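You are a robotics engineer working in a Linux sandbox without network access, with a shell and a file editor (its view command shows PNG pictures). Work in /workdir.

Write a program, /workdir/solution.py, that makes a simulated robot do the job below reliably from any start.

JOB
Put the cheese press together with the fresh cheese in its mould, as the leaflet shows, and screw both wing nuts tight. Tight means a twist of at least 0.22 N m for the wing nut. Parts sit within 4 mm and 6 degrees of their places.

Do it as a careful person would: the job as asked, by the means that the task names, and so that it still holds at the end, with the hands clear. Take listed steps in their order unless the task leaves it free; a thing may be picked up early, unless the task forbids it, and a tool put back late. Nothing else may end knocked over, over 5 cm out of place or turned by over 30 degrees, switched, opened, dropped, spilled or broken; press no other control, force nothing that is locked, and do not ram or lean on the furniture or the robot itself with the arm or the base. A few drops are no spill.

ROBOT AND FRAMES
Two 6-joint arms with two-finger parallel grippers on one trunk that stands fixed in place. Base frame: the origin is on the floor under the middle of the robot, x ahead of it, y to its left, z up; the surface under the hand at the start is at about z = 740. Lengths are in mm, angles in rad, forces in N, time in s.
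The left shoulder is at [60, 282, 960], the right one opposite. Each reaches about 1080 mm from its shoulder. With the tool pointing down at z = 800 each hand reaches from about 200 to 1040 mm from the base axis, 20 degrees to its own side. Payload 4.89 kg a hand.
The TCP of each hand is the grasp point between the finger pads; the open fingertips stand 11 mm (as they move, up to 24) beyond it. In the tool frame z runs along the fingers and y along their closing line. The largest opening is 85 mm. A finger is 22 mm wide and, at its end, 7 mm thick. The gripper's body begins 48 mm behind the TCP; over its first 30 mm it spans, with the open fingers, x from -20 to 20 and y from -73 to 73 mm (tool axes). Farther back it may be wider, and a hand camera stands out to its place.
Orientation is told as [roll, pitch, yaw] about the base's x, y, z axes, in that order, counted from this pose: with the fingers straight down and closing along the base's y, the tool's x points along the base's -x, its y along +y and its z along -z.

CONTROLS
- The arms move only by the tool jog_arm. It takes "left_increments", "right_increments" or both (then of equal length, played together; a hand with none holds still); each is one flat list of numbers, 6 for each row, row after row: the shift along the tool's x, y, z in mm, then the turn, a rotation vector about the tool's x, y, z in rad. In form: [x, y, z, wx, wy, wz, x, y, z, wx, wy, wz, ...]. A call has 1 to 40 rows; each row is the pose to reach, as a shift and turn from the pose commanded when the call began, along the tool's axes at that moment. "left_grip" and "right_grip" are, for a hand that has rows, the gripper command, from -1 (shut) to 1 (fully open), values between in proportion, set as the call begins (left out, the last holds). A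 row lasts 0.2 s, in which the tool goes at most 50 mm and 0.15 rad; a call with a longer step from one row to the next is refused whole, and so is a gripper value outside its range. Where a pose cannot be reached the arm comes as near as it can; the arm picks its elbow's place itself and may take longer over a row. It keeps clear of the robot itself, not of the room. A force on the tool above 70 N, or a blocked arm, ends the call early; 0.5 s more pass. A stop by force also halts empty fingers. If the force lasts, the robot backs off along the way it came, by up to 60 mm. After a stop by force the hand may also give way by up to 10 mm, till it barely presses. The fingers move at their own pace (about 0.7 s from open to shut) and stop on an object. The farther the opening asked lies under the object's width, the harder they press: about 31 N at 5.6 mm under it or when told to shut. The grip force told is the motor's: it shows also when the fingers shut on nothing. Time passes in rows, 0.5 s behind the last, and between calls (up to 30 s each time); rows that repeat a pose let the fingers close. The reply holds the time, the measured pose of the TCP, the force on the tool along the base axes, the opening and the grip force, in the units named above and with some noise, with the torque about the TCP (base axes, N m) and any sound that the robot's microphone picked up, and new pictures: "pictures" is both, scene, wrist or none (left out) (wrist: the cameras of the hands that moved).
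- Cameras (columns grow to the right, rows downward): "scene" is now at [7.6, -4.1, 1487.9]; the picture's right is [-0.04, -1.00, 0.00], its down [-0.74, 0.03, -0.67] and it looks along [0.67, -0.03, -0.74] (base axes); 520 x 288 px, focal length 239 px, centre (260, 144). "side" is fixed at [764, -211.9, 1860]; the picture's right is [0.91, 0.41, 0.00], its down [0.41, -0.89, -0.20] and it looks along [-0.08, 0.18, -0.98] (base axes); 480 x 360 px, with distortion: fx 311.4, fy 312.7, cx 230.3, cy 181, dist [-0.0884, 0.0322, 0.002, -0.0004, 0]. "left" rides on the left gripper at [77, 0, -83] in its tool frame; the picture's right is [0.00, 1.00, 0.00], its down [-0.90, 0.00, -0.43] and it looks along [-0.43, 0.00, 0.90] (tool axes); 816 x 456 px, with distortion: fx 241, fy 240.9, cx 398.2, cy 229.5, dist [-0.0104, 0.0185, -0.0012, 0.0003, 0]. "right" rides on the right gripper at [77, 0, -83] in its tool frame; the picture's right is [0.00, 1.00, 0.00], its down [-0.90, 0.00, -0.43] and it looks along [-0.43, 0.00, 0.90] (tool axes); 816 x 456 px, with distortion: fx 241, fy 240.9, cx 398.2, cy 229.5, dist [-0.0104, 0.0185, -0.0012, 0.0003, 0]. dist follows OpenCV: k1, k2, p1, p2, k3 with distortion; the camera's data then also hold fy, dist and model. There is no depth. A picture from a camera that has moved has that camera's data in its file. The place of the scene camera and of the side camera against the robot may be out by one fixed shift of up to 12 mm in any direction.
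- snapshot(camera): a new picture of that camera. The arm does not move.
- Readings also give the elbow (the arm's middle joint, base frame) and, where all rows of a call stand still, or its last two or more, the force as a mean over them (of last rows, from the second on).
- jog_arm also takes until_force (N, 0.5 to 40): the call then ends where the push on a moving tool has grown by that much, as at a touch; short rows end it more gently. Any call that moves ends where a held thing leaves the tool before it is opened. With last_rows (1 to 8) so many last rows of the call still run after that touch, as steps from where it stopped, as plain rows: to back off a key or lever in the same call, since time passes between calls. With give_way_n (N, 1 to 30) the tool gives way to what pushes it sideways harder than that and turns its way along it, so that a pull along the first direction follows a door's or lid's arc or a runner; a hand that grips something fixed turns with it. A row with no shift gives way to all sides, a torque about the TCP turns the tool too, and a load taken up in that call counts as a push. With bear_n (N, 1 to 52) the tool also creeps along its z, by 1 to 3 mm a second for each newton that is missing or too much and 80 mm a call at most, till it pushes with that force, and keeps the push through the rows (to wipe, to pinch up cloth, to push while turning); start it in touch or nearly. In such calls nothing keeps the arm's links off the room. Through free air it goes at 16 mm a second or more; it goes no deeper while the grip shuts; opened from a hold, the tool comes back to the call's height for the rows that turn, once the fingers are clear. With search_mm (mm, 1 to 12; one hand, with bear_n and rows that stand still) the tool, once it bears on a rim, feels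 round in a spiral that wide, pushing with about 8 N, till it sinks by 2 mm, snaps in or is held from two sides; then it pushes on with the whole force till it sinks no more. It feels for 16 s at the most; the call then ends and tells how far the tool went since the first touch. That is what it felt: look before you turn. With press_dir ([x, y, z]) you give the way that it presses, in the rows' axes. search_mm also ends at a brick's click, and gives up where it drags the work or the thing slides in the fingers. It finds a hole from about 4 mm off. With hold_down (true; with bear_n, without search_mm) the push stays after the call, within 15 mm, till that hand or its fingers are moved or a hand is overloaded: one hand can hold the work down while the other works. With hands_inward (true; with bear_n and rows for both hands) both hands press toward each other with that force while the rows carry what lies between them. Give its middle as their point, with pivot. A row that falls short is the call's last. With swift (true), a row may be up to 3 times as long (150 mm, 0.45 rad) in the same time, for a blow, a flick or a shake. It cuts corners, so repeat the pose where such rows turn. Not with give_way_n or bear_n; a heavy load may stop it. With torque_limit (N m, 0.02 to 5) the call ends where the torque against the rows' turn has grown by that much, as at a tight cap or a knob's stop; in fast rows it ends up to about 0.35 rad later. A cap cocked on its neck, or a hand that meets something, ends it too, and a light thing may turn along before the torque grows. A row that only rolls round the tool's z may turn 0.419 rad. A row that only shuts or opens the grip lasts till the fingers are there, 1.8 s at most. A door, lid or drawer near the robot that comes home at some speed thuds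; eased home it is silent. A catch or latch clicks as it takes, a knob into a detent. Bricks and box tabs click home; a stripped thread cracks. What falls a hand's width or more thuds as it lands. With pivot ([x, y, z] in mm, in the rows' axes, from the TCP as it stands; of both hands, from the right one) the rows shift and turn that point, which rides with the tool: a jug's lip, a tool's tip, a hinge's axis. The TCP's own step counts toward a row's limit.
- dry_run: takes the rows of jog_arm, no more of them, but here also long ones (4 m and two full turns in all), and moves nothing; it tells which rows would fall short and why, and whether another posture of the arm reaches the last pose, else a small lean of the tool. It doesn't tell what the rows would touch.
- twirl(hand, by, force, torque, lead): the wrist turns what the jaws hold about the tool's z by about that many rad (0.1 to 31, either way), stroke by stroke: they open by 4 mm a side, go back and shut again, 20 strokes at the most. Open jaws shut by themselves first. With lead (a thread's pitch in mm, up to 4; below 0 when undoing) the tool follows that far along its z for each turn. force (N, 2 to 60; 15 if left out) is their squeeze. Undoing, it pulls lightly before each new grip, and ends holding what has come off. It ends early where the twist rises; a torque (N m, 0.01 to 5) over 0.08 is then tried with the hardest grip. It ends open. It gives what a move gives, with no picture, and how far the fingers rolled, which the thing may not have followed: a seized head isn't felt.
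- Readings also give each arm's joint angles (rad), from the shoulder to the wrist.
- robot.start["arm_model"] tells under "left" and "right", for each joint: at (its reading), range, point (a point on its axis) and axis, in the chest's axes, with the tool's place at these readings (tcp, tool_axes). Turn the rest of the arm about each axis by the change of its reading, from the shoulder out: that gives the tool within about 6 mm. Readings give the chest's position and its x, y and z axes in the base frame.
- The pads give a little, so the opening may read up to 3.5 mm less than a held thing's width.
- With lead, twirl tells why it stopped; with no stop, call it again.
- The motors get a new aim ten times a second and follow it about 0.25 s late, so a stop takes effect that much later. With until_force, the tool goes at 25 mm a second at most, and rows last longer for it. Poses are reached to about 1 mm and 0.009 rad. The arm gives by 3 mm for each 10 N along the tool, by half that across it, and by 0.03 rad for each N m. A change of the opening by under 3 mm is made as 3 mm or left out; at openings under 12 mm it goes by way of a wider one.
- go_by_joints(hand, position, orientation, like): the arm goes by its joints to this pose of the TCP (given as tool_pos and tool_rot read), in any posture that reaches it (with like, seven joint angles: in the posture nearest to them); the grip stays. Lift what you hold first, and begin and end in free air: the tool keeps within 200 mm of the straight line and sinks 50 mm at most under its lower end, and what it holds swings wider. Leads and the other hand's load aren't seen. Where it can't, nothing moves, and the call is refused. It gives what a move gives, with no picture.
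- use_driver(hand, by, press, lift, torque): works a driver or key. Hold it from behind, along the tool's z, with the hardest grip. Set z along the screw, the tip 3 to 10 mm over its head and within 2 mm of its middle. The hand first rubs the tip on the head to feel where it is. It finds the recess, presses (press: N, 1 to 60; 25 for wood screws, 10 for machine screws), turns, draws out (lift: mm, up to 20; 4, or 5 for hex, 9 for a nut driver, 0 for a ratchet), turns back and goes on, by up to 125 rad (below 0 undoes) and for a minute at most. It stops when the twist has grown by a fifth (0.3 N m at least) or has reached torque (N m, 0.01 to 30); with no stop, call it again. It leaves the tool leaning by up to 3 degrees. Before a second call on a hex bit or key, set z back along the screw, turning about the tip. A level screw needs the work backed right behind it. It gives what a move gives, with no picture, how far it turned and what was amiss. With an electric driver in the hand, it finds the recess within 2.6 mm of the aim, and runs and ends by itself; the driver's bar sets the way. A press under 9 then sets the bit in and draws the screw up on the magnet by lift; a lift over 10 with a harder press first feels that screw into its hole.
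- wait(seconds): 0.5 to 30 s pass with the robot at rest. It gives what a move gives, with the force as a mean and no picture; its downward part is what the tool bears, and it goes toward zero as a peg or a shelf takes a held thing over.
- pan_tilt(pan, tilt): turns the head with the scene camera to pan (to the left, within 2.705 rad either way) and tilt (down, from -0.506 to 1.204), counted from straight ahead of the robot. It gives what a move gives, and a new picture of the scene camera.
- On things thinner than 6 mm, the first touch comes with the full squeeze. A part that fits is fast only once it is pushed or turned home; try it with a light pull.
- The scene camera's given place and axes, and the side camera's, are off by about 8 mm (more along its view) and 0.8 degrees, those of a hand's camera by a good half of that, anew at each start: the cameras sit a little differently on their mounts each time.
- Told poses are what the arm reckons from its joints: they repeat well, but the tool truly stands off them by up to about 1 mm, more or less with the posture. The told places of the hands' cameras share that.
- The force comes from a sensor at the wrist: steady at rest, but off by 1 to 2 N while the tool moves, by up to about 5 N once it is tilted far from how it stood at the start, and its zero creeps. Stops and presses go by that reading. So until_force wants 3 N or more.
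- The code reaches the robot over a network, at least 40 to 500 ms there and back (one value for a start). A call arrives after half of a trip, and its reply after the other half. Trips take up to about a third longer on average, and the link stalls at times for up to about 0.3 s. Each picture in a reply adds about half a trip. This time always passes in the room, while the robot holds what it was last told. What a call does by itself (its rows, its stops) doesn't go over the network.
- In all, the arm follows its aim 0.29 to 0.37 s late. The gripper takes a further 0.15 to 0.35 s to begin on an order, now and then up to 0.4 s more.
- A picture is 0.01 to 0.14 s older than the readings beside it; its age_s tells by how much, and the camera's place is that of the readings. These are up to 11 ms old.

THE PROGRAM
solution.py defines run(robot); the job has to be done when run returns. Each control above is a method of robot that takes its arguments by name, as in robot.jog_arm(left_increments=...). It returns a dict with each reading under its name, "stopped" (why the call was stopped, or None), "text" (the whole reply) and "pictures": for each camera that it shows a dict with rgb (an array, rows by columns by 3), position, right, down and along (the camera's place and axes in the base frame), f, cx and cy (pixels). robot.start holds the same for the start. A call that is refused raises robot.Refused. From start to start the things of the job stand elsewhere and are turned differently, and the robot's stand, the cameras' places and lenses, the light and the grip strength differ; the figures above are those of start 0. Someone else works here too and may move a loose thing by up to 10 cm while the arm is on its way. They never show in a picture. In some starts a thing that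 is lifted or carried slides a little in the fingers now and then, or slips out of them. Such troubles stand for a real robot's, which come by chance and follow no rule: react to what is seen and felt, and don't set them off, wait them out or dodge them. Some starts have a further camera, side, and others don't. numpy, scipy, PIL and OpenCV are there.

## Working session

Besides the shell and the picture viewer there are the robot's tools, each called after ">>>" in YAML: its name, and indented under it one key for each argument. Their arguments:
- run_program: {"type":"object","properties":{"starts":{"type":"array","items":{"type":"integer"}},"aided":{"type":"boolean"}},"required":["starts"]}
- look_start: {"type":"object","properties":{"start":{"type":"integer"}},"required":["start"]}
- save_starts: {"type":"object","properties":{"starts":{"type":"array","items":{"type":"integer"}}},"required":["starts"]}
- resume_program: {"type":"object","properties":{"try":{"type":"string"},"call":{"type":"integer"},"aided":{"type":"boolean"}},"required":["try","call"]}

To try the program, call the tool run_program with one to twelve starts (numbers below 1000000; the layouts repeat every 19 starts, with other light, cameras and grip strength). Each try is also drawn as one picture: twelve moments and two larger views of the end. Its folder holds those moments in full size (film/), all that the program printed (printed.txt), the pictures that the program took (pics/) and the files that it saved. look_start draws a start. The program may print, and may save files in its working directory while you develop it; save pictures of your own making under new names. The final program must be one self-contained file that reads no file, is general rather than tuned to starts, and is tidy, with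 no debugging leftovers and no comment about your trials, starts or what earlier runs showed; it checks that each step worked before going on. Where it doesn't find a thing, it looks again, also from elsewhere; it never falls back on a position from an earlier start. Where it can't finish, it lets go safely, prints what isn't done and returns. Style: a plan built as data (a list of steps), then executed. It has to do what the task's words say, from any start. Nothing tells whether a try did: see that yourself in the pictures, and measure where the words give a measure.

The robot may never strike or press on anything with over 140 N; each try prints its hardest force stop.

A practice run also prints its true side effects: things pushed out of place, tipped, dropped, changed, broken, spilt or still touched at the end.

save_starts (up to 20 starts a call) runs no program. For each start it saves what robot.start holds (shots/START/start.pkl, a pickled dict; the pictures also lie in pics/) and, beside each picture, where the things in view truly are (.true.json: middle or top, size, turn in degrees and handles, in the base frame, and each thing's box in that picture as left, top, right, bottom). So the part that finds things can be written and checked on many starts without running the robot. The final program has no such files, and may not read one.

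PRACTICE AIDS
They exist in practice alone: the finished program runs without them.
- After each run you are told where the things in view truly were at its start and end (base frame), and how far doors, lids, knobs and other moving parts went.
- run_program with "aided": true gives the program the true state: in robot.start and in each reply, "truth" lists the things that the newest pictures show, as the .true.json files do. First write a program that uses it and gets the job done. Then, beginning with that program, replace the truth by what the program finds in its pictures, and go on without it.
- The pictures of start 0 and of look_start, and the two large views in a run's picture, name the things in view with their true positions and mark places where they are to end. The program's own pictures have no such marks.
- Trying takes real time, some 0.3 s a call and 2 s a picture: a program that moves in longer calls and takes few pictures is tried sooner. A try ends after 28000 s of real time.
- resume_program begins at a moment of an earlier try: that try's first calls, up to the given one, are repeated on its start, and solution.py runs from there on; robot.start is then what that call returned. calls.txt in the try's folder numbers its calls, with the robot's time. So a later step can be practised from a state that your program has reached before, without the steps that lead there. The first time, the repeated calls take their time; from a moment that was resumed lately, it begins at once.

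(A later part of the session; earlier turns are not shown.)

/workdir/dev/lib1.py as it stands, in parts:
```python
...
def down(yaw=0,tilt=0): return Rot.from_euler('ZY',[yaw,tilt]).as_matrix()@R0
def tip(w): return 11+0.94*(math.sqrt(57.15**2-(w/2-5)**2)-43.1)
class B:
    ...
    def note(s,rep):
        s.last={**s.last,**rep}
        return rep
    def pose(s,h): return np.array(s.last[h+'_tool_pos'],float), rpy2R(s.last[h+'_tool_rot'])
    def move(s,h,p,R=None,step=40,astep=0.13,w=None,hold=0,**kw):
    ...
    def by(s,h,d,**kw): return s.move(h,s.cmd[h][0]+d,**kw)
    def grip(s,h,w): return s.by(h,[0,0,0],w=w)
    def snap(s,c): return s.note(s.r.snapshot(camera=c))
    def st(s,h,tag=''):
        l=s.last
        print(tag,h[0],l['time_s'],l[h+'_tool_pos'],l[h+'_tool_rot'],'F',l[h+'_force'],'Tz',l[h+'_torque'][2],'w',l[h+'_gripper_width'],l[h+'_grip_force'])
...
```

```bash
cd /workdir; cat dev/lib1.py; echo ------; cat dev/e10.py; echo -----; cat dev/camu.py dev/tr.py dev/mont.py
```

```text
import numpy as np, math, pickle
from scipy.spatial.transform import Rotation as Rot
np.set_printoptions(precision=2,suppress=True,linewidth=160)
R0=np.diag([-1.,1,-1]); rad=math.radians
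def rpy2R(r): return Rot.from_euler('xyz',r).as_matrix()@R0
def down(yaw=0,tilt=0): return Rot.from_euler('ZY',[yaw,tilt]).as_matrix()@R0
def tip(w): return 11+0.94*(math.sqrt(57.15**2-(w/2-5)**2)-43.1)
class B:
    def __init__(s,robot):
        s.r=robot; s.last=dict(robot.start); s.truth={}; s.out=[]
        s.cmd={h:s.pose(h) for h in('left','right')}
    def note(s,rep):
        s.last={**s.last,**rep}
        return rep
    def pose(s,h): return np.array(s.last[h+'_tool_pos'],float), rpy2R(s.last[h+'_tool_rot'])
    def move(s,h,p,R=None,step=40,astep=0.13,w=None,hold=0,**kw):
        while True:
            p0,Rc=s.cmd[h]
            if R is None: R=Rc
            d=Rc.T@(np.array(p,float)-p0); v=Rot.from_matrix(Rc.T@R).as_rotvec()
            n=int(max(1,math.ceil(np.linalg.norm(d)/step),math.ceil(np.linalg.norm(v)/astep)))
            rows=[np.r_[d,v]*(k+1)/n for k in range(n)]
            rows+= [rows[-1]]*hold
            more=len(rows)>40; rows=rows[:40]
            a={h+'_increments':[float(x) for r in rows for x in r]}
            if w is not None: a[h+'_grip']=min(1,w/42.5-1)
            rep=s.note(s.r.jog_arm(**a,**kw))
            s.cmd[h]=(p0+Rc@rows[-1][:3],Rc@Rot.from_rotvec(rows[-1][3:]).as_matrix())
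            if rep['stopped'] or 'bear_n' in kw:
                print('  >',rep['text'].split('\n')[-1][:260])
                pm,Rm=s.pose(h)
                if rep['stopped'] and "row's line" in rep['stopped'] and np.linalg.norm(d)>0:
                    u=Rc@d/np.linalg.norm(d); s.cmd[h]=(p0+u*((pm-p0)@u),s.cmd[h][1])
                else: s.cmd[h]=(pm,Rm)
                break
            if not more: break
        return rep
    def by(s,h,d,**kw): return s.move(h,s.cmd[h][0]+d,**kw)
    def grip(s,h,w): return s.by(h,[0,0,0],w=w)
    def snap(s,c): return s.note(s.r.snapshot(camera=c))
    def st(s,h,tag=''):
        l=s.last
        print(tag,h[0],l['time_s'],l[h+'_tool_pos'],l[h+'_tool_rot'],'F',l[h+'_force'],'Tz',l[h+'_torque'][2],'w',l[h+'_gripper_width'],l[h+'_grip_force'])
    def tr(s,c,*names):
        for t in s.snap(c)['truth'] if isinstance(s.snap,int) else s.snap(c)['truth']:
            if any(n in t['name'] for n in names) and t['centre'][:2]!=[636,-323]: print('   T',t['name'],t['centre'],t['yaw'],t['tilt'],t['foot_top_z'])
------
def run(robot):
    b=B(robot); h='right'; C=np.array([656,26.]); a=rad(88); u=np.array([math.cos(a),math.sin(a)]); rod=C-85*u
    b.move(h,[560,-250,1030],down(0),w=58)
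    al=rad(-3); e=np.array([math.cos(al),math.sin(al),0]); c=np.array([586,-186,749.5])+4*e
    b.move(h,[560,-200,900],down(al),w=56); b.move(h,[*c[:2],800]); b.move(h,[*c[:2],742+tip(43)],step=8,until_force=6); b.grip(h,36); b.st(h,'nut')
    b.by(h,[0,0,40]); b.tr(h,'nut'); al=rad(110); e=np.array([math.cos(al),math.sin(al),0.]); c=np.array([585,-235,749.5])
    b.move(h,[*(c+4*e)[:2],800],down(al)); b.move(h,[*(c+4*e)[:2],760],step=2,until_force=3); b.st(h); b.grip(h,56); b.by(h,[0,0,50]); b.tr(h,'nut')
    c=np.array([t for t in b.last['truth'] if t['name']=='wing nut' and t['centre'][1]>-300][0]['centre']); bottom=c-12*e
    R=down(al,rad(50)); A=bottom+17*e+[0,0,-8]
    g=A-R[:,2]*tip(43)+R[:,0]*11
    b.move(h,g+[0,0,70],R); b.move(h,g,step=8,until_force=6); b.grip(h,36); b.st(h,'nut50'); b.by(h,[0,0,60]); b.tr(h,'nut')
    rel=R.T@(bottom-g); print(rel)
    R2=down(0,rad(-40)); g=np.array([570,-220,740])-R2@rel
    b.move(h,g+[0,0,70],down(0,0)); b.move(h,g+[0,0,30],R2); b.tr(h,'nut'); b.move(h,g-[0,0,4],step=1.5,until_force=3); b.st(h,'stand'); b.tr(h,'nut'); b.grip(h,56); b.by(h,-R2[:,2]*20+[0,0,40]); b.tr(h,'nut')
    b.move(h,[570,-220,820],down(0)); b.move(h,[570,-220,747+tip(43)],step=8,until_force=6); b.grip(h,36); b.st(h,'top'); off=7+tip(43)
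    b.move(h,[570,-220,1030]); b.move(h,[*(rod-[1,0]),977+off+4]); b.tr(h,'nut')
    t=[t for t in b.last['truth'] if t['name']=='wing nut' and t['centre'][2]>900][0]; rod=rod+rod-t['centre'][:2]; b.move(h,[*(rod-[1,0]),977+off+3]); b.tr(h,'nut')
    b.move(h,[*(rod-[1,0]),977+off-10],step=.7,until_force=3); b.st(h,'on'); b.tr(h,'nut')
    b.st(h); b.tr(h,'nut')
    def turn(a,n,**kw):
        rows=[x for k in range(n) for x in (0,0,0,0,0,a*(k+1)/n)]
        r=b.note(robot.jog_arm(right_increments=rows,**kw)); b.cmd[h]=b.pose(h); print(r['text'].split('head pan')[-1].split('\n')[1:]); b.st(h)
    turn(0,3,bear_n=4); b.tr(h,'nut')
    turn(2.8,14,bear_n=4); b.tr(h,'nut')
    r=b.note(robot.twirl(hand=h,by=12,force=20,lead=1.25,torque=0.3)); print(r['text'].split('head pan')[-1].split('\n')[1:]); b.st(h); b.tr(h,'nut')
-----
import cv2, json, numpy as np
def loadpic(f):
    c=json.load(open(f.replace('.png','.json')))
    c['rgb']=cv2.imread(f)[:,:,::-1].copy()
    for k in('position','right','down','along'): c[k]=np.array(c[k],float)
    return c
def project(c,P):
    P=np.asarray(P,float)-c['position']
    z=P@c['along']; x=P@c['right']/z; y=P@c['down']/z
    k1,k2,p1,p2,k3=c.get('dist',[0]*5)
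    r2=x*x+y*y; g=1+k1*r2+k2*r2*r2+k3*r2**3
    xd=x*g+2*p1*x*y+p2*(r2+2*x*x); yd=y*g+p1*(r2+2*y*y)+2*p2*x*y
    return np.stack([c['cx']+c['f']*xd,c['cy']+c.get('fy',c['f'])*yd],-1)
def ray(c,uv):
    uv=np.asarray(uv,float)
    K=np.array([[c['f'],0,c['cx']],[0,c.get('fy',c['f']),c['cy']],[0,0,1]])
    n=cv2.undistortPointsIter(uv.reshape(-1,1,2),K,np.array(c.get('dist',[0]*5),float),None,None,(3,50,1e-9)).reshape(uv.shape)
    d=n[...,:1]*c['right']+n[...,1:]*c['down']+c['along']
    return d/np.linalg.norm(d,axis=-1,keepdims=True)
def onplane(c,uv,z):
    d=ray(c,uv); return c['position']+d*((z-c['position'][2])/d[...,2:])
def rectify(c,o,ex,ey,w,h,s):
    u,v=np.meshgrid(np.arange(int(w*s))/s,np.arange(int(h*s))/s)
    P=np.asarray(o,float)+u[...,None]*np.asarray(ex,float)+v[...,None]*np.asarray(ey,float)
    m=project(c,P).astype(np.float32)
    return cv2.remap(c['rgb'],m[...,0],m[...,1],cv2.INTER_CUBIC)
def tri(cs,uvs):
    A=np.zeros((3,3));b=np.zeros(3)
    for c,uv in zip(cs,uvs):
        d=ray(c,uv); M=np.eye(3)-np.outer(d,d); A+=M; b+=M@c['position']
    return np.linalg.solve(A,b)
import json,glob,pickle,numpy as np
def truth(s):
    th={}
    for f in sorted(glob.glob(f'/workdir/shots/{s}/pics/*.true.json')):
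        for t in json.load(open(f))['things']:
            th[(t['name'],tuple(t['centre']))]=t
    return list(th.values())
def start(s): return pickle.load(open(f'/workdir/shots/{s}/start.pkl','rb'))
import cv2, numpy as np, sys
def mont(files, cols, out, scale=1.0):
    ims=[cv2.imread(f) if isinstance(f,str) else f for f in files]
    ims=[cv2.resize(i,None,fx=scale,fy=scale,interpolation=cv2.INTER_CUBIC if scale>1 else cv2.INTER_AREA) if scale!=1 else i for i in ims]
    h=max(i.shape[0] for i in ims); w=max(i.shape[1] for i in ims)
    rows=(len(ims)+cols-1)//cols
    M=np.zeros((rows*h,cols*w,3),np.uint8)
    for k,i in enumerate(ims):
        M[k//cols*h:k//cols*h+i.shape[0],k%cols*w:k%cols*w+i.shape[1]]=i
    cv2.imwrite(out,M)
if __name__=='__main__':
    mont(sys.argv[4:],int(sys.argv[2]),sys.argv[1],float(sys.argv[3]))
```

View /workdir/start0/pics/000_side.png

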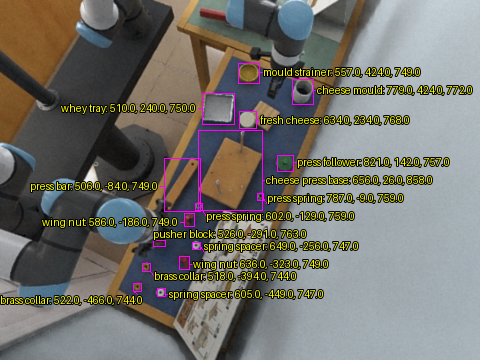

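```bash
cd /workdir; ls runs/016_start0 runs/016_start0/film; cat runs/016_start0/printed.txt | cut -c1-250; cat runs/016_start0/calls.txt | cut -c1-150 | tail -30; ls shots/0 shots/0/pics
```

```text
runs/016_start0:
calls.txt
film
film.png
pics
printed.txt
solution.py

runs/016_start0/film:
00_0s.png
01_7s.png
02_14s.png
03_14s.png
04_20s.png
05_28s.png
06_34s.png
07_43s.png
08_48s.png
09_48s.png
10_55s.png
11_57s.png
nut r 8.9 [590.5, -186.3, 764.3] [0.001, 0.0, -0.054] F [0.3, -1.2, 0.5] Tz 0.0 w 43.2 30.2
   T wing nut [585.0, -186.0, 789.0] 87.0 90 [780.0, 799.0]
  > stopped in row 20 (right hand): the force on the tool changed by as much as was asked; the commanded pose now lies on the row's line, as far along as the tool got
 r 18.9 [584.2, -230.9, 764.4] [0.0, -0.004, 1.914] F [0.0, -0.8, 1.0] Tz 0.03 w 43.2 30.2
   T wing nut [583.0, -236.0, 750.0] -161.0 90 [734.0, 765.0]
nut50 r 30.1 [578.5, -222.4, 765.0] [0.002, 0.874, 1.921] F [-1.2, -0.3, 1.5] Tz 0.02 w 42.8 29.7
   T wing nut [584.0, -236.0, 809.0] -160.0 91 [794.0, 824.0]
[ 6.06  0.   29.8 ]
  > stopped in row 11 (right hand): the held thing left the tool; the commanded pose is now the measured one
   T wing nut [641.0, -276.0, 750.0] -18.0 90 [734.0, 765.0]
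   T wing nut [634.0, -323.0, 749.0] -36.0 90 [734.0, 764.0]
  > stopped in row 23 (right hand): the force on the tool changed by as much as was asked; the commanded pose now lies on the row's line, as far along as the tool got
stand r 42.9 [555.3, -220.1, 764.7] [-0.002, -0.695, 0.003] F [1.2, -1.8, 0.6] Tz 0.1 w 36.4 0.1
   T wing nut [641.0, -276.0, 750.0] -18.0 90 [734.0, 765.0]
   T wing nut [634.0, -323.0, 749.0] -36.0 90 [734.0, 764.0]
   T wing nut [641.0, -276.0, 750.0] -18.0 90 [734.0, 765.0]
   T wing nut [634.0, -323.0, 749.0] -36.0 90 [734.0, 764.0]
top r 52.4 [570.3, -219.6, 768.8] [-0.003, -0.003, 0.002] F [-0.4, -0.9, 0.8] Tz 0.01 w 36.4 0.0
   T wing nut [641.0, -276.0, 750.0] -18.0 90 [734.0, 765.0]
   T wing nut [634.0, -323.0, 749.0] -36.0 90 [734.0, 764.0]
Traceback (most recent call last):
  File "solution.py", line 63, in run
    t=[t for t in b.last['truth'] if t['name']=='wing nut' and t['centre'][2]>900][0]; rod=rod+rod-t['centre'][:2]; b.move(h,[*(rod-[1,0]),977+off+3]); b.tr(h,'nut')
      ~~~~~~~~~~~~~~~~~~~~~~~~~~~~~~~~~~~~~~~~~~~~~~~~~~~~~~~~~~~~~~~~~~~~~~~~~~~~^^^
IndexError: list index out of range
2 3.2 s jog_arm
3 4.6 s jog_arm
4 6.8 s jog_arm
5 8.9 s jog_arm
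6 10.0 s jog_arm
7 10.2 s snapshot
8 14.3 s jog_arm
9 18.9 s jog_arm
10 20.4 s jog_arm
11 21.8 s jog_arm
12 22.0 s snapshot
13 24.3 s jog_arm
14 27.9 s jog_arm
15 30.1 s jog_arm
16 31.2 s jog_arm
17 31.5 s snapshot
18 34.4 s jog_arm
19 37.0 s jog_arm
20 37.2 s snapshot
21 42.9 s jog_arm
22 43.1 s snapshot
23 44.6 s jog_arm
24 45.8 s jog_arm
25 46.0 s snapshot
26 48.1 s jog_arm
27 51.0 s jog_arm
28 52.4 s jog_arm
29 54.6 s jog_arm
30 56.5 s jog_arm
31 56.7 s snapshot
shots/0:
pics
start.pkl

shots/0/pics:
000_left.json
000_left.png
000_left.true.json
000_right.json
000_right.png
000_right.true.json
000_scene.json
000_scene.png
000_scene.true.json
000_side.json
000_side.png
000_side.true.json
```

```bash
cd /workdir; tail -25 runs/012_start0/solution.py; cat runs/012_start0/printed.txt | cut -c1-200
```

```text
    def grip(s,h,w): return s.by(h,[0,0,0],w=w)
    def snap(s,c): return s.note(s.r.snapshot(camera=c))
    def st(s,h,tag=''):
        l=s.last
        print(tag,h[0],l['time_s'],l[h+'_tool_pos'],l[h+'_tool_rot'],'F',l[h+'_force'],'Tz',l[h+'_torque'][2],'w',l[h+'_gripper_width'],l[h+'_grip_force'])
    def tr(s,c,*names):
        for t in s.snap(c)['truth'] if isinstance(s.snap,int) else s.snap(c)['truth']:
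            if any(n in t['name'] for n in names): print('   T',t['name'],t['centre'],t['yaw'],t['tilt'],t['foot_top_z'])
def run(robot):
    b=B(robot); h='right'; C=np.array([656,26.]); a=rad(88); u=np.array([math.cos(a),math.sin(a)]); rod=C-85*u
    b.tr(h,"collar"); b.move(h,[560,-250,1030],down(0),w=58)
    al=rad(-3); e=np.array([math.cos(al),math.sin(al),0]); c=np.array([586,-186,749.5])+4*e
    b.move(h,[560,-200,900],down(al),w=56); b.move(h,[*c[:2],800]); b.move(h,[*c[:2],742+tip(43)],step=8,until_force=6); b.grip(h,36); b.st(h,'nut')
    b.by(h,[0,0,40]); b.tr(h,'nut'); al=rad(-90); e=np.array([0,-1,0.]); c=np.array([510,-120,749.5])
    b.move(h,[*(c+4*e)[:2],800],down(al)); b.move(h,[*(c+4*e)[:2],760],step=2,until_force=3); b.st(h); b.grip(h,56); b.by(h,[0,0,50]); b.tr(h,'nut')
    bottom=c-12*e
    R=down(al,rad(50)); A=bottom+17*e+[0,0,-8]
    g=A-R[:,2]*tip(43)+R[:,0]*11
    b.move(h,g+[0,0,50],R); b.move(h,g,step=8,until_force=6); b.grip(h,36); b.st(h,'nut50'); b.by(h,[0,0,60]); b.tr(h,'nut')
    rel=R.T@(bottom-g); print(rel)
    R2=down(0,rad(-40)); g=np.array([540,-210,740])-R2@rel
    b.move(h,g+[0,0,70],down(0,0)); b.move(h,g+[0,0,30],R2); b.tr(h,'nut'); b.move(h,g-[0,0,4],step=1.5,until_force=3); b.st(h,'stand'); b.tr(h,'nut'); b.grip(h,56); b.by(h,-R2[:,2]*20+[0,0,40]); b.tr(h,'nut')
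    b.move(h,[540,-210,820],down(0)); b.move(h,[540,-210,747+tip(43)],step=8,until_force=6); b.grip(h,36); b.st(h,'top'); off=7+tip(43)
    b.move(h,[540,-210,1030]); b.move(h,[*rod,977+off+4]); b.tr(h,'nut')
    b.move(h,[*rod,977+off-10],step=.7,until_force=3); b.st(h,'on'); b.tr(h,'nut')
   T brass collar [652.0, -59.0, 948.0] -45.0 2 [943.0, 952.0]
   T brass collar [522.0, -466.0, 744.0] -50.0 0 [740.0, 748.0]
nut r 265.6 [590.2, -185.9, 763.8] [0.001, -0.003, -0.056] F [0.9, -0.2, 0.9] Tz 0.04 w 43.2 30.0
   T wing nut [586.0, -186.0, 790.0] 87.0 90 [781.0, 800.0]
   T wing nut [636.0, -323.0, 749.0] -37.0 90 [740.0, 759.0]
  > stopped in row 20 (right hand): the force on the tool changed by as much as was asked; the commanded pose now lies on the row's line, as far along as the tool got
 r 275.0 [510.5, -123.7, 763.7] [0.004, 0.007, -1.569] F [1.1, 0.3, 0.2] Tz 0.05 w 43.2 30.2
   T wing nut [508.0, -119.0, 750.0] 1.0 90 [734.0, 765.0]
   T wing nut [636.0, -323.0, 749.0] -37.0 90 [740.0, 759.0]
nut50 r 285.8 [510.7, -134.3, 764.2] [0.0, 0.878, -1.567] F [1.1, -1.4, -1.6] Tz 0.18 w 43.2 29.7
   T wing nut [510.0, -118.0, 809.0] 2.0 90 [794.0, 824.0]
   T wing nut [636.0, -323.0, 749.0] -37.0 90 [740.0, 759.0]
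[ 6.06  0.   29.8 ]
   T wing nut [542.0, -210.0, 781.0] 105.0 2 [768.0, 794.0]
   T wing nut [636.0, -323.0, 749.0] -37.0 90 [740.0, 759.0]
  > stopped in row 22 (right hand): the force on the tool changed by as much as was asked; the commanded pose now lies on the row's line, as far along as the tool got
stand r 298.6 [526.0, -209.9, 768.5] [0.002, -0.698, 0.002] F [0.9, -2.3, -0.3] Tz 0.19 w 43.2 29.6
   T wing nut [541.0, -210.0, 752.0] 105.0 2 [739.0, 765.0]
   T wing nut [636.0, -323.0, 749.0] -37.0 90 [740.0, 759.0]
   T wing nut [542.0, -210.0, 752.0] 105.0 0 [740.0, 764.0]
   T wing nut [636.0, -323.0, 749.0] -37.0 90 [740.0, 759.0]
top r 309.5 [540.3, -210.1, 768.9] [0.002, 0.0, 0.002] F [0.5, -0.7, -0.1] Tz 0.04 w 43.2 30.1
   T wing nut [654.0, -59.0, 993.0] 105.0 0 [981.0, 1005.0]
   T wing nut [636.0, -323.0, 749.0] -37.0 90 [740.0, 759.0]
  > stopped in row 12 (right hand): the force on the tool changed by as much as was asked; the commanded pose now lies on the row's line, as far along as the tool got
on r 317.1 [652.8, -58.7, 1004.3] [0.002, 0.0, 0.002] F [-0.4, -0.2, 0.8] Tz 0.03 w 43.2 30.0
   T wing nut [654.0, -59.0, 988.0] 105.0 0 [976.0, 1000.0]
   T wing nut [636.0, -323.0, 749.0] -37.0 90 [740.0, 759.0]
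```

```bash
cd /workdir; cat > dev/e11.py <<'EOF'
def run(robot):
    b=B(robot); h='right'; C=np.array([656,26.]); a=rad(88); u=np.array([math.cos(a),math.sin(a)]); rod=C-85*u
    def nut():
        ts=[t for t in b.snap(h)['truth'] if t['name']=='wing nut' and t['centre'][1]>-300]
        if ts: print('   T',ts[0]['centre'],ts[0]['yaw'],ts[0]['tilt'],ts[0]['foot_top_z'])
        return ts[0]
    al=rad(-3); e=np.array([math.cos(al),math.sin(al),0]); c=np.array([586,-186,749.5])
    bottom=c-12*e
    R=down(al,rad(50)); A=bottom+17*e+[0,0,-8]
    g=A-R[:,2]*tip(43)+R[:,0]*11
    b.move(h,[560,-200,1000],down(al),w=56)
    b.move(h,g+[0,0,120],R); b.move(h,g+[0,0,40]); b.move(h,g,step=8,until_force=6); b.grip(h,36); b.st(h,'nut50'); b.by(h,[0,0,100]); nut()
    rel=R.T@(bottom-g); print(rel)
    R2=down(al,rad(-40)); g=np.array([586,-186,740])-R2@rel
    b.move(h,g+[0,0,100],R2); b.move(h,g+[0,0,10],R2); nut(); b.move(h,g-[0,0,4],step=1.5,until_force=3); b.st(h,'stand'); b.grip(h,56); b.by(h,-R2[:,2]*20+[0,0,40]); t=nut()
    yaw=rad(t['yaw']-90); yaw=(yaw+math.pi/2)%math.pi-math.pi/2
    b.move(h,[*t['centre'][:2],820],down(yaw)); b.move(h,[*t['centre'][:2],747+tip(43)],step=8,until_force=6); b.grip(h,36); b.st(h,'top'); off=7+tip(43)
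    b.move(h,[*t['centre'][:2],1030]); b.move(h,[*(rod-[1,0]),977+off+4],down(1.5)); t=nut()
    b.by(h,[*(rod-t['centre'][:2]),0]); nut()
    b.by(h,[0,0,-14],step=.7,until_force=3); b.st(h,'on'); nut()
    def turn(a,n,**kw):
        rows=[x for k in range(n) for x in (0,0,0,0,0,a*(k+1)/n)]
        r=b.note(robot.jog_arm(right_increments=rows,**kw)); b.cmd[h]=b.pose(h); print(r['text'].split('head pan')[-1].split('\n')[1:]); b.st(h)
    turn(0,3,bear_n=4); nut()
    turn(math.pi,14,bear_n=4); nut()
    for k in range(3):
        b.grip(h,56); nut(); turn(-math.pi,8); b.grip(h,36); b.st(h); turn(math.pi,10,bear_n=4); nut()
    r=b.note(robot.twirl(hand=h,by=12,force=20,lead=1.25,torque=0.3)); print(r['text'].split('head pan')[-1].split('\n')[1:]); b.st(h); nut()
EOF
cat dev/lib1.py dev/e11.py > solution.py
```

```text
(no output)
```

>>> run_program:
  starts: [0]
  aided: true

```text
start 0: the program ran to its end; ended at 78 s after 48 calls; force stops 0; side effects: none; picture: runs/017_start0/film.png
truly, at the start (base frame, mm): cheese press base middle [656.0, 26.0, 858.0], turned -92.0 degrees; whey tray middle [510.0, 240.0, 750.0], turned 108.0 degrees; mould strainer middle [557.0, 424.0, 749.0], turned 1.0 degrees; cheese mould middle [779.0, 424.0, 772.0], turned -50.0 degrees; fresh cheese middle [634.0, 234.0, 768.0], turned 109.0 degrees; press follower middle [821.0, 142.0, 757.0], turned -160.0 degrees; pusher block middle [526.0, -291.0, 763.0], turned -12.0 degrees; press bar middle [506.0, -84.0, 749.0], turned 83.0 degrees; spring spacer middle [649.0, -256.0, 747.0], turned -176.0 degrees; press spring middle [602.0, -129.0, 759.0], turned -169.0 degrees; brass collar middle [518.0, -394.0, 744.0], turned -38.0 degrees; spring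 spacer middle [605.0, -449.0, 747.0], turned 38.0 degrees; press spring middle [787.0, -9.0, 759.0], turned 156.0 degrees; brass collar middle [522.0, -466.0, 744.0], turned -50.0 degrees; wing nut middle [586.0, -186.0, 749.0], turned 87.0 degrees; wing nut middle [636.0, -323.0, 749.0], turned -37.0 degrees
truly, at the end (base frame, mm): cheese press base middle [656.0, 26.0, 858.0], turned -92.0 degrees; whey tray middle [510.0, 240.0, 750.0], turned 108.0 degrees; mould strainer middle [557.0, 424.0, 749.0], turned 1.0 degrees; cheese mould middle [779.0, 424.0, 772.0], turned -50.0 degrees; fresh cheese middle [634.0, 234.0, 768.0], turned 109.0 degrees; press follower middle [821.0, 142.0, 757.0], turned -160.0 degrees; pusher block middle [526.0, -291.0, 763.0], turned -12.0 degrees; press bar middle [506.0, -84.0, 749.0], turned 83.0 degrees; spring spacer middle [649.0, -256.0, 747.0], turned -176.0 degrees; press spring middle [602.0, -129.0, 759.0], turned -169.0 degrees; brass collar middle [518.0, -394.0, 744.0], turned -38.0 degrees; spring spacer middle [605.0, -449.0, 747.0], turned 38.0 degrees; press spring middle [787.0, -9.0, 759.0], turned 156.0 degrees; brass collar middle [522.0, -466.0, 744.0], turned -50.0 degrees; wing nut middle [550.0, -138.0, 749.0], turned 88.0 degrees; wing nut middle [636.0, -323.0, 749.0], turned -37.0 degrees
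0.0, -138.0, 749.0] 88.0 90 [734.0, 764.0]
   T [550.0, -138.0, 749.0] 88.0 90 [734.0, 764.0]
on r 42.1 [754.5, 20.3, 995.6] [0.002, -0.002, 1.501] F [0.6, -0.8, 0.0] Tz 0.0 w 35.5 0.1
   T [550.0, -138.0, 749.0] 88.0 90 [734.0, 764.0]
['hardest press of base, trunk or arm so far: 76 N', 'stops so far: 1']
 r 43.8 [754.6, 20.3, 991.1] [0.002, -0.002, 1.501] F [0.5, -0.1, 0.5] Tz 0.01 w 35.5 0.0
   T [550.0, -138.0, 749.0] 88.0 90 [734.0, 764.0]
['hardest press of base, trunk or arm so far: 76 N', 'stops so far: 1']
 r 47.7 [754.6, 20.3, 969.5] [-0.002, -0.002, -1.644] F [0.4, -0.3, 0.3] Tz 0.02 w 35.5 0.1
   T [550.0, -138.0, 749.0] 88.0 90 [734.0, 764.0]
   T [550.0, -138.0, 749.0] 88.0 90 [734.0, 764.0]
['hardest press of base, trunk or arm so far: 76 N', 'stops so far: 1']
 r 52.5 [754.7, 20.3, 970.0] [0.002, -0.003, 1.505] F [1.3, -1.1, -0.2] Tz 0.01 w 55.6 0.1
 r 54.0 [754.7, 20.4, 970.0] [0.0, -0.004, 1.501] F [1.0, -1.1, 0.0] Tz 0.0 w 35.5 0.0
['hardest press of base, trunk or arm so far: 76 N', 'stops so far: 1']
 r 56.9 [754.7, 20.1, 953.7] [-0.001, -0.003, -1.647] F [0.3, 0.3, 0.0] Tz 0.01 w 35.5 0.0
   T [550.0, -138.0, 749.0] 88.0 90 [734.0, 764.0]
   T [550.0, -138.0, 749.0] 88.0 90 [734.0, 764.0]
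['hardest press of base, trunk or arm so far: 76 N', 'stops so far: 1']
 r 61.5 [754.7, 20.2, 954.0] [0.0, 0.004, 1.499] F [0.8, 0.0, 0.7] Tz 0.01 w 55.6 0.1
 r 63.1 [754.8, 20.2, 954.1] [0.0, 0.002, 1.501] F [0.8, 0.0, 0.5] Tz 0.01 w 35.5 0.1
['hardest press of base, trunk or arm so far: 76 N', 'stops so far: 1']
 r 66.0 [754.5, 20.3, 938.5] [-0.004, 0.002, -1.644] F [-0.6, -0.3, 0.3] Tz 0.01 w 35.5 0.1
   T [550.0, -138.0, 749.0] 88.0 90 [734.0, 764.0]
   T [550.0, -138.0, 749.0] 88.0 90 [734.0, 764.0]
['hardest press of base, trunk or arm so far: 76 N', 'stops so far: 1']
 r 70.5 [754.5, 20.3, 938.5] [-0.002, 0.002, 1.506] F [0.2, -0.3, 0.7] Tz 0.01 w 55.6 0.1
 r 71.9 [754.5, 20.3, 938.6] [-0.002, 0.002, 1.504] F [0.4, 0.0, 0.5] Tz 0.01 w 35.5 0.1
['hardest press of base, trunk or arm so far: 76 N', 'stops so far: 1']
 r 74.9 [754.8, 20.1, 924.2] [0.0, -0.002, -1.639] F [0.5, -0.8, 0.3] Tz 0.02 w 35.5 0.2
   T [550.0, -138.0, 749.0] 88.0 90 [734.0, 764.0]
['hardest press of base, trunk or arm so far: 76 N', 'stops so far: 1', 'fingers rolled: 0.0', 'strokes: 0', 'stopped: the jaws are shut, and hold nothing']
 r 77.8 [754.8, 20.1, 924.0] [0.0, -0.002, -1.641] F [0.5, -0.7, 0.2] Tz 0.01 w 0.0 25.0
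   T [550.0, -138.0, 749.0] 88.0 90 [734.0, 764.0]
```

```bash
cd /workdir; head -20 runs/017_start0/printed.txt | cut -c1-250
```

```text
  > stopped in row 6 (right hand): the arm was blocked (hand on something outside); the commanded pose is now the measured one
nut50 r 10.0 [597.2, -185.1, 783.0] [0.004, 0.843, -0.053] F [0.0, 0.5, -0.4] Tz 0.05 w 36.4 0.1
   T [549.0, -141.0, 750.0] 87.0 90 [736.0, 763.0]
[ 6.06  0.   29.8 ]
   T [549.0, -141.0, 750.0] 87.0 90 [736.0, 763.0]
  > stopped in row 10 (right hand): the force on the tool changed by as much as was asked; the commanded pose now lies on the row's line, as far along as the tool got
stand r 19.6 [571.2, -185.1, 764.5] [-0.002, -0.698, -0.051] F [1.0, -2.0, 0.5] Tz 0.13 w 36.4 0.1
   T [549.0, -141.0, 750.0] 87.0 90 [736.0, 763.0]
top r 29.6 [548.6, -141.4, 769.8] [0.002, 0.002, -0.054] F [0.7, -0.9, 3.1] Tz 0.01 w 35.5 0.3
   T [550.0, -138.0, 749.0] 88.0 90 [734.0, 764.0]
   T [550.0, -138.0, 749.0] 88.0 90 [734.0, 764.0]
on r 42.1 [754.5, 20.3, 995.6] [0.002, -0.002, 1.501] F [0.6, -0.8, 0.0] Tz 0.0 w 35.5 0.1
   T [550.0, -138.0, 749.0] 88.0 90 [734.0, 764.0]
['hardest press of base, trunk or arm so far: 76 N', 'stops so far: 1']
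 r 43.8 [754.6, 20.3, 991.1] [0.002, -0.002, 1.501] F [0.5, -0.1, 0.5] Tz 0.01 w 35.5 0.0
   T [550.0, -138.0, 749.0] 88.0 90 [734.0, 764.0]
['hardest press of base, trunk or arm so far: 76 N', 'stops so far: 1']
 r 47.7 [754.6, 20.3, 969.5] [-0.002, -0.002, -1.644] F [0.4, -0.3, 0.3] Tz 0.02 w 35.5 0.1
   T [550.0, -138.0, 749.0] 88.0 90 [734.0, 764.0]
   T [550.0, -138.0, 749.0] 88.0 90 [734.0, 764.0]
```

View /workdir/runs/017_start0/film.png

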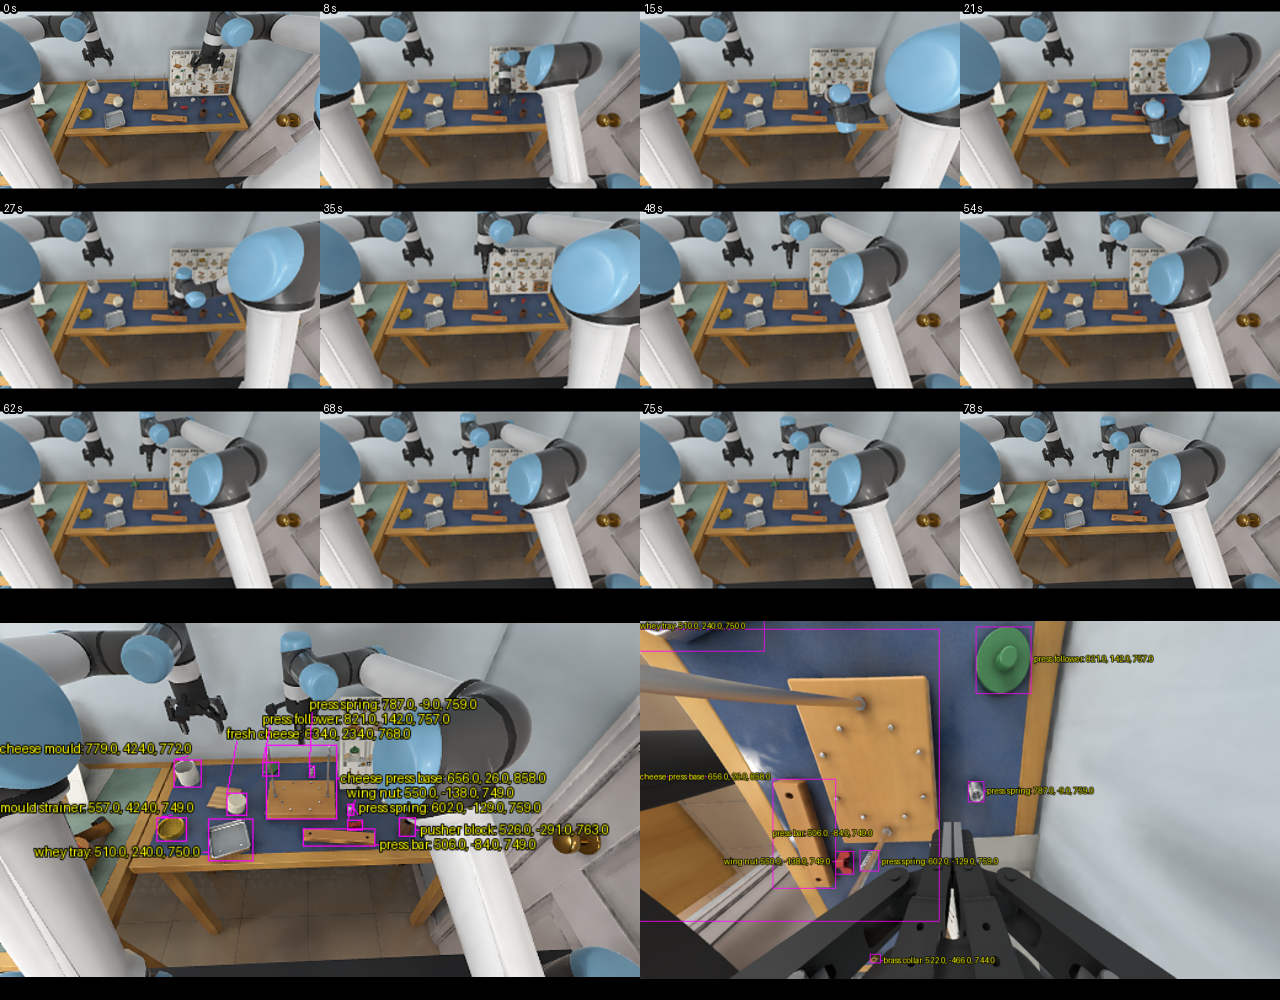

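```bash
cd /workdir; cat > dev/e11.py <<'EOF'
def run(robot):
    b=B(robot); h='right'; C=np.array([656,26.]); a=rad(88); u=np.array([math.cos(a),math.sin(a)]); rod=C-85*u
    def nut():
        ts=[t for t in b.snap(h)['truth'] if t['name']=='wing nut' and t['centre'][:2]!=[636,-323]]
        if ts: print('   T',ts[0]['centre'],ts[0]['yaw'],ts[0]['tilt'],ts[0]['foot_top_z'])
        return ts[0]
    b.move(h,[560,-200,900],down(0),w=56)
    for k in range(3):
        t=nut(); al=rad(t['yaw']-90); e=np.array([math.cos(al),math.sin(al),0]); c=np.array(t['centre'])+4*e
        b.move(h,[*c[:2],810],down(al),w=56); t2=nut()
        if t2['centre']!=t['centre']: b.by(h,[0,0,60]); continue
        b.move(h,[*c[:2],742+tip(43)],step=8,until_force=6); b.grip(h,36); b.st(h,'nut')
        b.by(h,[0,0,50])
        if b.last['right_gripper_width']>40: break
    al=rad(-90); e=np.array([0,-1,0.]); c=np.array([560,-220,749.5])
    b.move(h,[*(c+4*e)[:2],800],down(al)); b.move(h,[*(c+4*e)[:2],760],step=2,until_force=3); b.st(h); b.grip(h,56); b.by(h,[0,0,50]); t=nut()
    c=np.array(t['centre']); bottom=c-12*e
    R=down(al,rad(50)); A=bottom+17*e+[0,0,-8]
    g=A-R[:,2]*tip(43)+R[:,0]*11
    b.move(h,g+[0,0,70],R); b.move(h,g,step=8,until_force=6); b.grip(h,36); b.st(h,'nut50'); b.by(h,[0,0,80]); nut()
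    rel=R.T@(bottom-g); print(rel)
    R2=down(0,rad(-40)); g=np.array([570,-210,740])-R2@rel
    b.move(h,g+[0,0,80],down(0,0)); b.move(h,g+[0,0,60],R2); b.move(h,g+[0,0,8],R2); nut(); b.move(h,g-[0,0,4],step=1.5,until_force=3); b.st(h,'stand'); b.grip(h,56); b.by(h,-R2[:,2]*20+[0,0,40]); t=nut()
    yaw=rad(t['yaw']-90); yaw=(yaw+math.pi/2)%math.pi-math.pi/2
    b.move(h,[*t['centre'][:2],820],down(yaw)); b.move(h,[*t['centre'][:2],747+tip(43)],step=8,until_force=6); b.grip(h,36); b.st(h,'top'); off=7+tip(43)
    b.move(h,[*t['centre'][:2],1030]); b.move(h,[*(rod-[1,0]),977+off+4],down(1.5)); t=nut()
    b.by(h,[*(rod-t['centre'][:2]),0]); nut()
    b.by(h,[0,0,-14],step=.7,until_force=3); b.st(h,'on'); nut()
    def turn(a,n,**kw):
        rows=[x for k in range(n) for x in (0,0,0,0,0,a*(k+1)/n)]
        r=b.note(robot.jog_arm(right_increments=rows,**kw)); b.cmd[h]=b.pose(h); print(r['text'].split('head pan')[-1].split('\n')[1:]); b.st(h)
    turn(0,3,bear_n=4); nut()
    turn(math.pi,14,bear_n=4); nut()
    for k in range(3):
        b.grip(h,56); nut(); turn(-math.pi,8); b.grip(h,36); b.st(h); turn(math.pi,10,bear_n=4); nut()
    r=b.note(robot.twirl(hand=h,by=12,force=20,lead=1.25,torque=0.3)); print(r['text'].split('head pan')[-1].split('\n')[1:]); b.st(h); nut()
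EOF
cat dev/lib1.py dev/e11.py > solution.py
```

```text
(no output)
```

>>> run_program:
  starts: [0]
  aided: true

```text
start 0: the program ran to its end; ended at 106 s after 69 calls; force stops 0; side effects: none; picture: runs/018_start0/film.png
truly, at the start (base frame, mm): cheese press base middle [656.0, 26.0, 858.0], turned -92.0 degrees; whey tray middle [510.0, 240.0, 750.0], turned 108.0 degrees; mould strainer middle [557.0, 424.0, 749.0], turned 1.0 degrees; cheese mould middle [779.0, 424.0, 772.0], turned -50.0 degrees; fresh cheese middle [634.0, 234.0, 768.0], turned 109.0 degrees; press follower middle [821.0, 142.0, 757.0], turned -160.0 degrees; pusher block middle [526.0, -291.0, 763.0], turned -12.0 degrees; press bar middle [506.0, -84.0, 749.0], turned 83.0 degrees; spring spacer middle [649.0, -256.0, 747.0], turned -176.0 degrees; press spring middle [602.0, -129.0, 759.0], turned -169.0 degrees; brass collar middle [518.0, -394.0, 744.0], turned -38.0 degrees; spring spacer middle [605.0, -449.0, 747.0], turned 38.0 degrees; press spring middle [787.0, -9.0, 759.0], turned 156.0 degrees; brass collar middle [522.0, -466.0, 744.0], turned -50.0 degrees; wing nut middle [586.0, -186.0, 749.0], turned 87.0 degrees; wing nut middle [636.0, -323.0, 749.0], turned -37.0 degrees
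truly, at the end (base frame, mm): cheese press base middle [656.0, 26.0, 858.0], turned -92.0 degrees; whey tray middle [510.0, 240.0, 750.0], turned 108.0 degrees; mould strainer middle [557.0, 424.0, 749.0], turned 1.0 degrees; cheese mould middle [779.0, 424.0, 772.0], turned -50.0 degrees; fresh cheese middle [634.0, 234.0, 768.0], turned 109.0 degrees; press follower middle [821.0, 142.0, 757.0], turned -160.0 degrees; pusher block middle [525.0, -298.0, 763.0], turned -11.0 degrees; press bar middle [506.0, -84.0, 749.0], turned 83.0 degrees; spring spacer middle [649.0, -256.0, 747.0], turned -176.0 degrees; press spring middle [602.0, -129.0, 759.0], turned -169.0 degrees; brass collar middle [518.0, -394.0, 744.0], turned -38.0 degrees; spring spacer middle [605.0, -449.0, 747.0], turned 38.0 degrees; press spring middle [787.0, -9.0, 759.0], turned 156.0 degrees; brass collar middle [522.0, -466.0, 744.0], turned -50.0 degrees; wing nut middle [512.0, -234.0, 750.0], turned 102.0 degrees; wing nut middle [636.0, -323.0, 749.0], turned -37.0 degrees
734.0, 765.0]
   T [512.0, -234.0, 750.0] 102.0 90 [734.0, 765.0]
on r 70.7 [770.6, 89.9, 995.7] [-0.007, -0.002, 1.497] F [0.3, 0.2, 0.6] Tz 0.01 w 35.5 0.2
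   T [512.0, -234.0, 750.0] 102.0 90 [734.0, 765.0]
['hardest press of base, trunk or arm so far: 79 N', 'stops so far: 2']
 r 72.4 [770.7, 90.0, 991.7] [-0.007, -0.003, 1.497] F [0.2, -0.6, 1.2] Tz 0.03 w 35.5 0.1
   T [512.0, -234.0, 750.0] 102.0 90 [734.0, 765.0]
['hardest press of base, trunk or arm so far: 79 N', 'stops so far: 2']
 r 76.3 [771.1, 89.8, 974.1] [0.002, 0.004, -1.644] F [0.3, -1.4, 0.2] Tz 0.02 w 35.5 0.1
   T [512.0, -234.0, 750.0] 102.0 90 [734.0, 765.0]
   T [512.0, -234.0, 750.0] 102.0 90 [734.0, 765.0]
['hardest press of base, trunk or arm so far: 79 N', 'stops so far: 2']
 r 80.8 [771.2, 89.8, 973.9] [-0.006, -0.007, 1.497] F [-0.3, -0.2, -0.5] Tz 0.01 w 55.6 0.2
 r 82.3 [771.2, 89.9, 974.0] [-0.005, -0.007, 1.499] F [-0.6, -0.1, -0.5] Tz 0.01 w 35.5 0.0
['hardest press of base, trunk or arm so far: 79 N', 'stops so far: 2']
 r 85.1 [771.0, 89.8, 956.7] [0.007, 0.0, -1.644] F [0.4, -1.2, 0.4] Tz 0.03 w 35.5 0.2
   T [512.0, -234.0, 750.0] 102.0 90 [734.0, 765.0]
   T [512.0, -234.0, 750.0] 102.0 90 [734.0, 765.0]
['hardest press of base, trunk or arm so far: 79 N', 'stops so far: 2']
 r 89.6 [771.0, 90.1, 957.2] [-0.002, -0.005, 1.501] F [0.4, -0.6, 0.1] Tz 0.02 w 55.6 0.1
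 r 91.0 [771.1, 90.0, 957.1] [-0.002, -0.005, 1.499] F [0.4, -0.8, 0.2] Tz 0.01 w 36.0 0.1
['hardest press of base, trunk or arm so far: 79 N', 'stops so far: 2']
 r 93.8 [771.4, 90.1, 941.1] [0.003, 0.002, -1.642] F [0.1, -1.0, 0.8] Tz 0.01 w 36.0 0.0
   T [512.0, -234.0, 750.0] 102.0 90 [734.0, 765.0]
   T [512.0, -234.0, 750.0] 102.0 90 [734.0, 765.0]
['hardest press of base, trunk or arm so far: 79 N', 'stops so far: 2']
 r 98.3 [771.3, 90.1, 940.8] [0.0, -0.003, 1.503] F [0.6, -1.2, -0.6] Tz 0.01 w 55.9 0.2
 r 99.7 [771.3, 90.1, 940.8] [0.0, -0.003, 1.501] F [0.5, -1.3, 0.0] Tz 0.01 w 36.0 0.0
['hardest press of base, trunk or arm so far: 79 N', 'stops so far: 2']
 r 102.5 [770.6, 90.4, 924.7] [0.007, 0.003, -1.644] F [-0.4, -0.3, -0.1] Tz 0.02 w 35.5 0.0
   T [512.0, -234.0, 750.0] 102.0 90 [734.0, 765.0]
['hardest press of base, trunk or arm so far: 79 N', 'stops so far: 2', 'fingers rolled: 0.0', 'strokes: 0', 'stopped: the jaws are shut, and hold nothing']
 r 105.8 [770.7, 90.4, 924.8] [0.009, 0.003, -1.641] F [-0.4, -0.3, 0.0] Tz 0.02 w 0.0 25.2
   T [512.0, -234.0, 750.0] 102.0 90 [734.0, 765.0]
```

```bash
cd /workdir; cat runs/018_start0/printed.txt | cut -c1-250 | head -40
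```

```text
   T [586.0, -186.0, 749.0] 87.0 90 [740.0, 759.0]
   T [515.0, -236.0, 750.0] 95.0 90 [735.0, 764.0]
   T [513.0, -237.0, 750.0] 94.0 90 [735.0, 764.0]
   T [513.0, -237.0, 750.0] 94.0 90 [735.0, 764.0]
  > stopped in row 3 (right hand): the force on the tool changed by as much as was asked; the commanded pose now lies on the row's line, as far along as the tool got
nut r 10.2 [517.2, -236.5, 802.0] [-0.007, -0.003, 0.072] F [-1.1, 0.2, 5.8] Tz -0.02 w 36.4 0.3
   T [513.0, -237.0, 750.0] 94.0 90 [735.0, 764.0]
   T [513.0, -237.0, 750.0] 94.0 90 [735.0, 764.0]
  > stopped in row 3 (right hand): the force on the tool changed by as much as was asked; the commanded pose now lies on the row's line, as far along as the tool got
nut r 17.0 [517.7, -236.5, 801.3] [-0.009, -0.003, 0.072] F [-0.4, 0.2, 5.0] Tz -0.02 w 36.4 0.0
  > stopped in row 20 (right hand): the force on the tool changed by as much as was asked; the commanded pose now lies on the row's line, as far along as the tool got
 r 26.5 [560.7, -224.3, 762.7] [0.004, -0.004, -1.571] F [1.0, -0.8, 0.8] Tz 0.01 w 36.4 0.0
   T [513.0, -237.0, 749.0] 99.0 90 [734.0, 764.0]
  > stopped in row 7 (right hand): the arm was blocked (forearm on something outside); the commanded pose is now the measured one
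  > stopped in row 5 (right hand): the arm was blocked (forearm on something outside); the commanded pose is now the measured one
nut50 r 35.9 [522.3, -233.1, 809.1] [0.012, 0.682, -1.555] F [0.6, -1.8, -1.1] Tz 0.07 w 36.4 0.1
   T [513.0, -237.0, 749.0] 99.0 90 [734.0, 764.0]
[ 6.06  0.   29.8 ]
   T [513.0, -237.0, 749.0] 99.0 90 [734.0, 764.0]
  > stopped in row 9 (right hand): the force on the tool changed by as much as was asked; the commanded pose now lies on the row's line, as far along as the tool got
stand r 47.2 [555.3, -210.2, 764.4] [0.0, -0.698, 0.002] F [0.7, -0.9, 0.2] Tz 0.04 w 36.4 0.1
   T [513.0, -237.0, 749.0] 99.0 90 [734.0, 764.0]
  > stopped in row 1 (right hand): the held thing left the tool; the commanded pose is now the measured one
top r 57.9 [513.1, -236.9, 769.7] [0.0, 0.004, 0.155] F [0.3, -0.3, 1.3] Tz 0.0 w 36.4 1.7
   T [512.0, -234.0, 750.0] 102.0 90 [734.0, 765.0]
   T [512.0, -234.0, 750.0] 102.0 90 [734.0, 765.0]
on r 70.7 [770.6, 89.9, 995.7] [-0.007, -0.002, 1.497] F [0.3, 0.2, 0.6] Tz 0.01 w 35.5 0.2
   T [512.0, -234.0, 750.0] 102.0 90 [734.0, 765.0]
['hardest press of base, trunk or arm so far: 79 N', 'stops so far: 2']
 r 72.4 [770.7, 90.0, 991.7] [-0.007, -0.003, 1.497] F [0.2, -0.6, 1.2] Tz 0.03 w 35.5 0.1
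   T [512.0, -234.0, 750.0] 102.0 90 [734.0, 765.0]
['hardest press of base, trunk or arm so far: 79 N', 'stops so far: 2']
 r 76.3 [771.1, 89.8, 974.1] [0.002, 0.004, -1.644] F [0.3, -1.4, 0.2] Tz 0.02 w 35.5 0.1
   T [512.0, -234.0, 750.0] 102.0 90 [734.0, 765.0]
   T [512.0, -234.0, 750.0] 102.0 90 [734.0, 765.0]
['hardest press of base, trunk or arm so far: 79 N', 'stops so far: 2']
 r 80.8 [771.2, 89.8, 973.9] [-0.006, -0.007, 1.497] F [-0.3, -0.2, -0.5] Tz 0.01 w 55.6 0.2
 r 82.3 [771.2, 89.9, 974.0] [-0.005, -0.007, 1.499] F [-0.6, -0.1, -0.5] Tz 0.01 w 35.5 0.0
['hardest press of base, trunk or arm so far: 79 N', 'stops so far: 2']
 r 85.1 [771.0, 89.8, 956.7] [0.007, 0.0, -1.644] F [0.4, -1.2, 0.4] Tz 0.03 w 35.5 0.2
```

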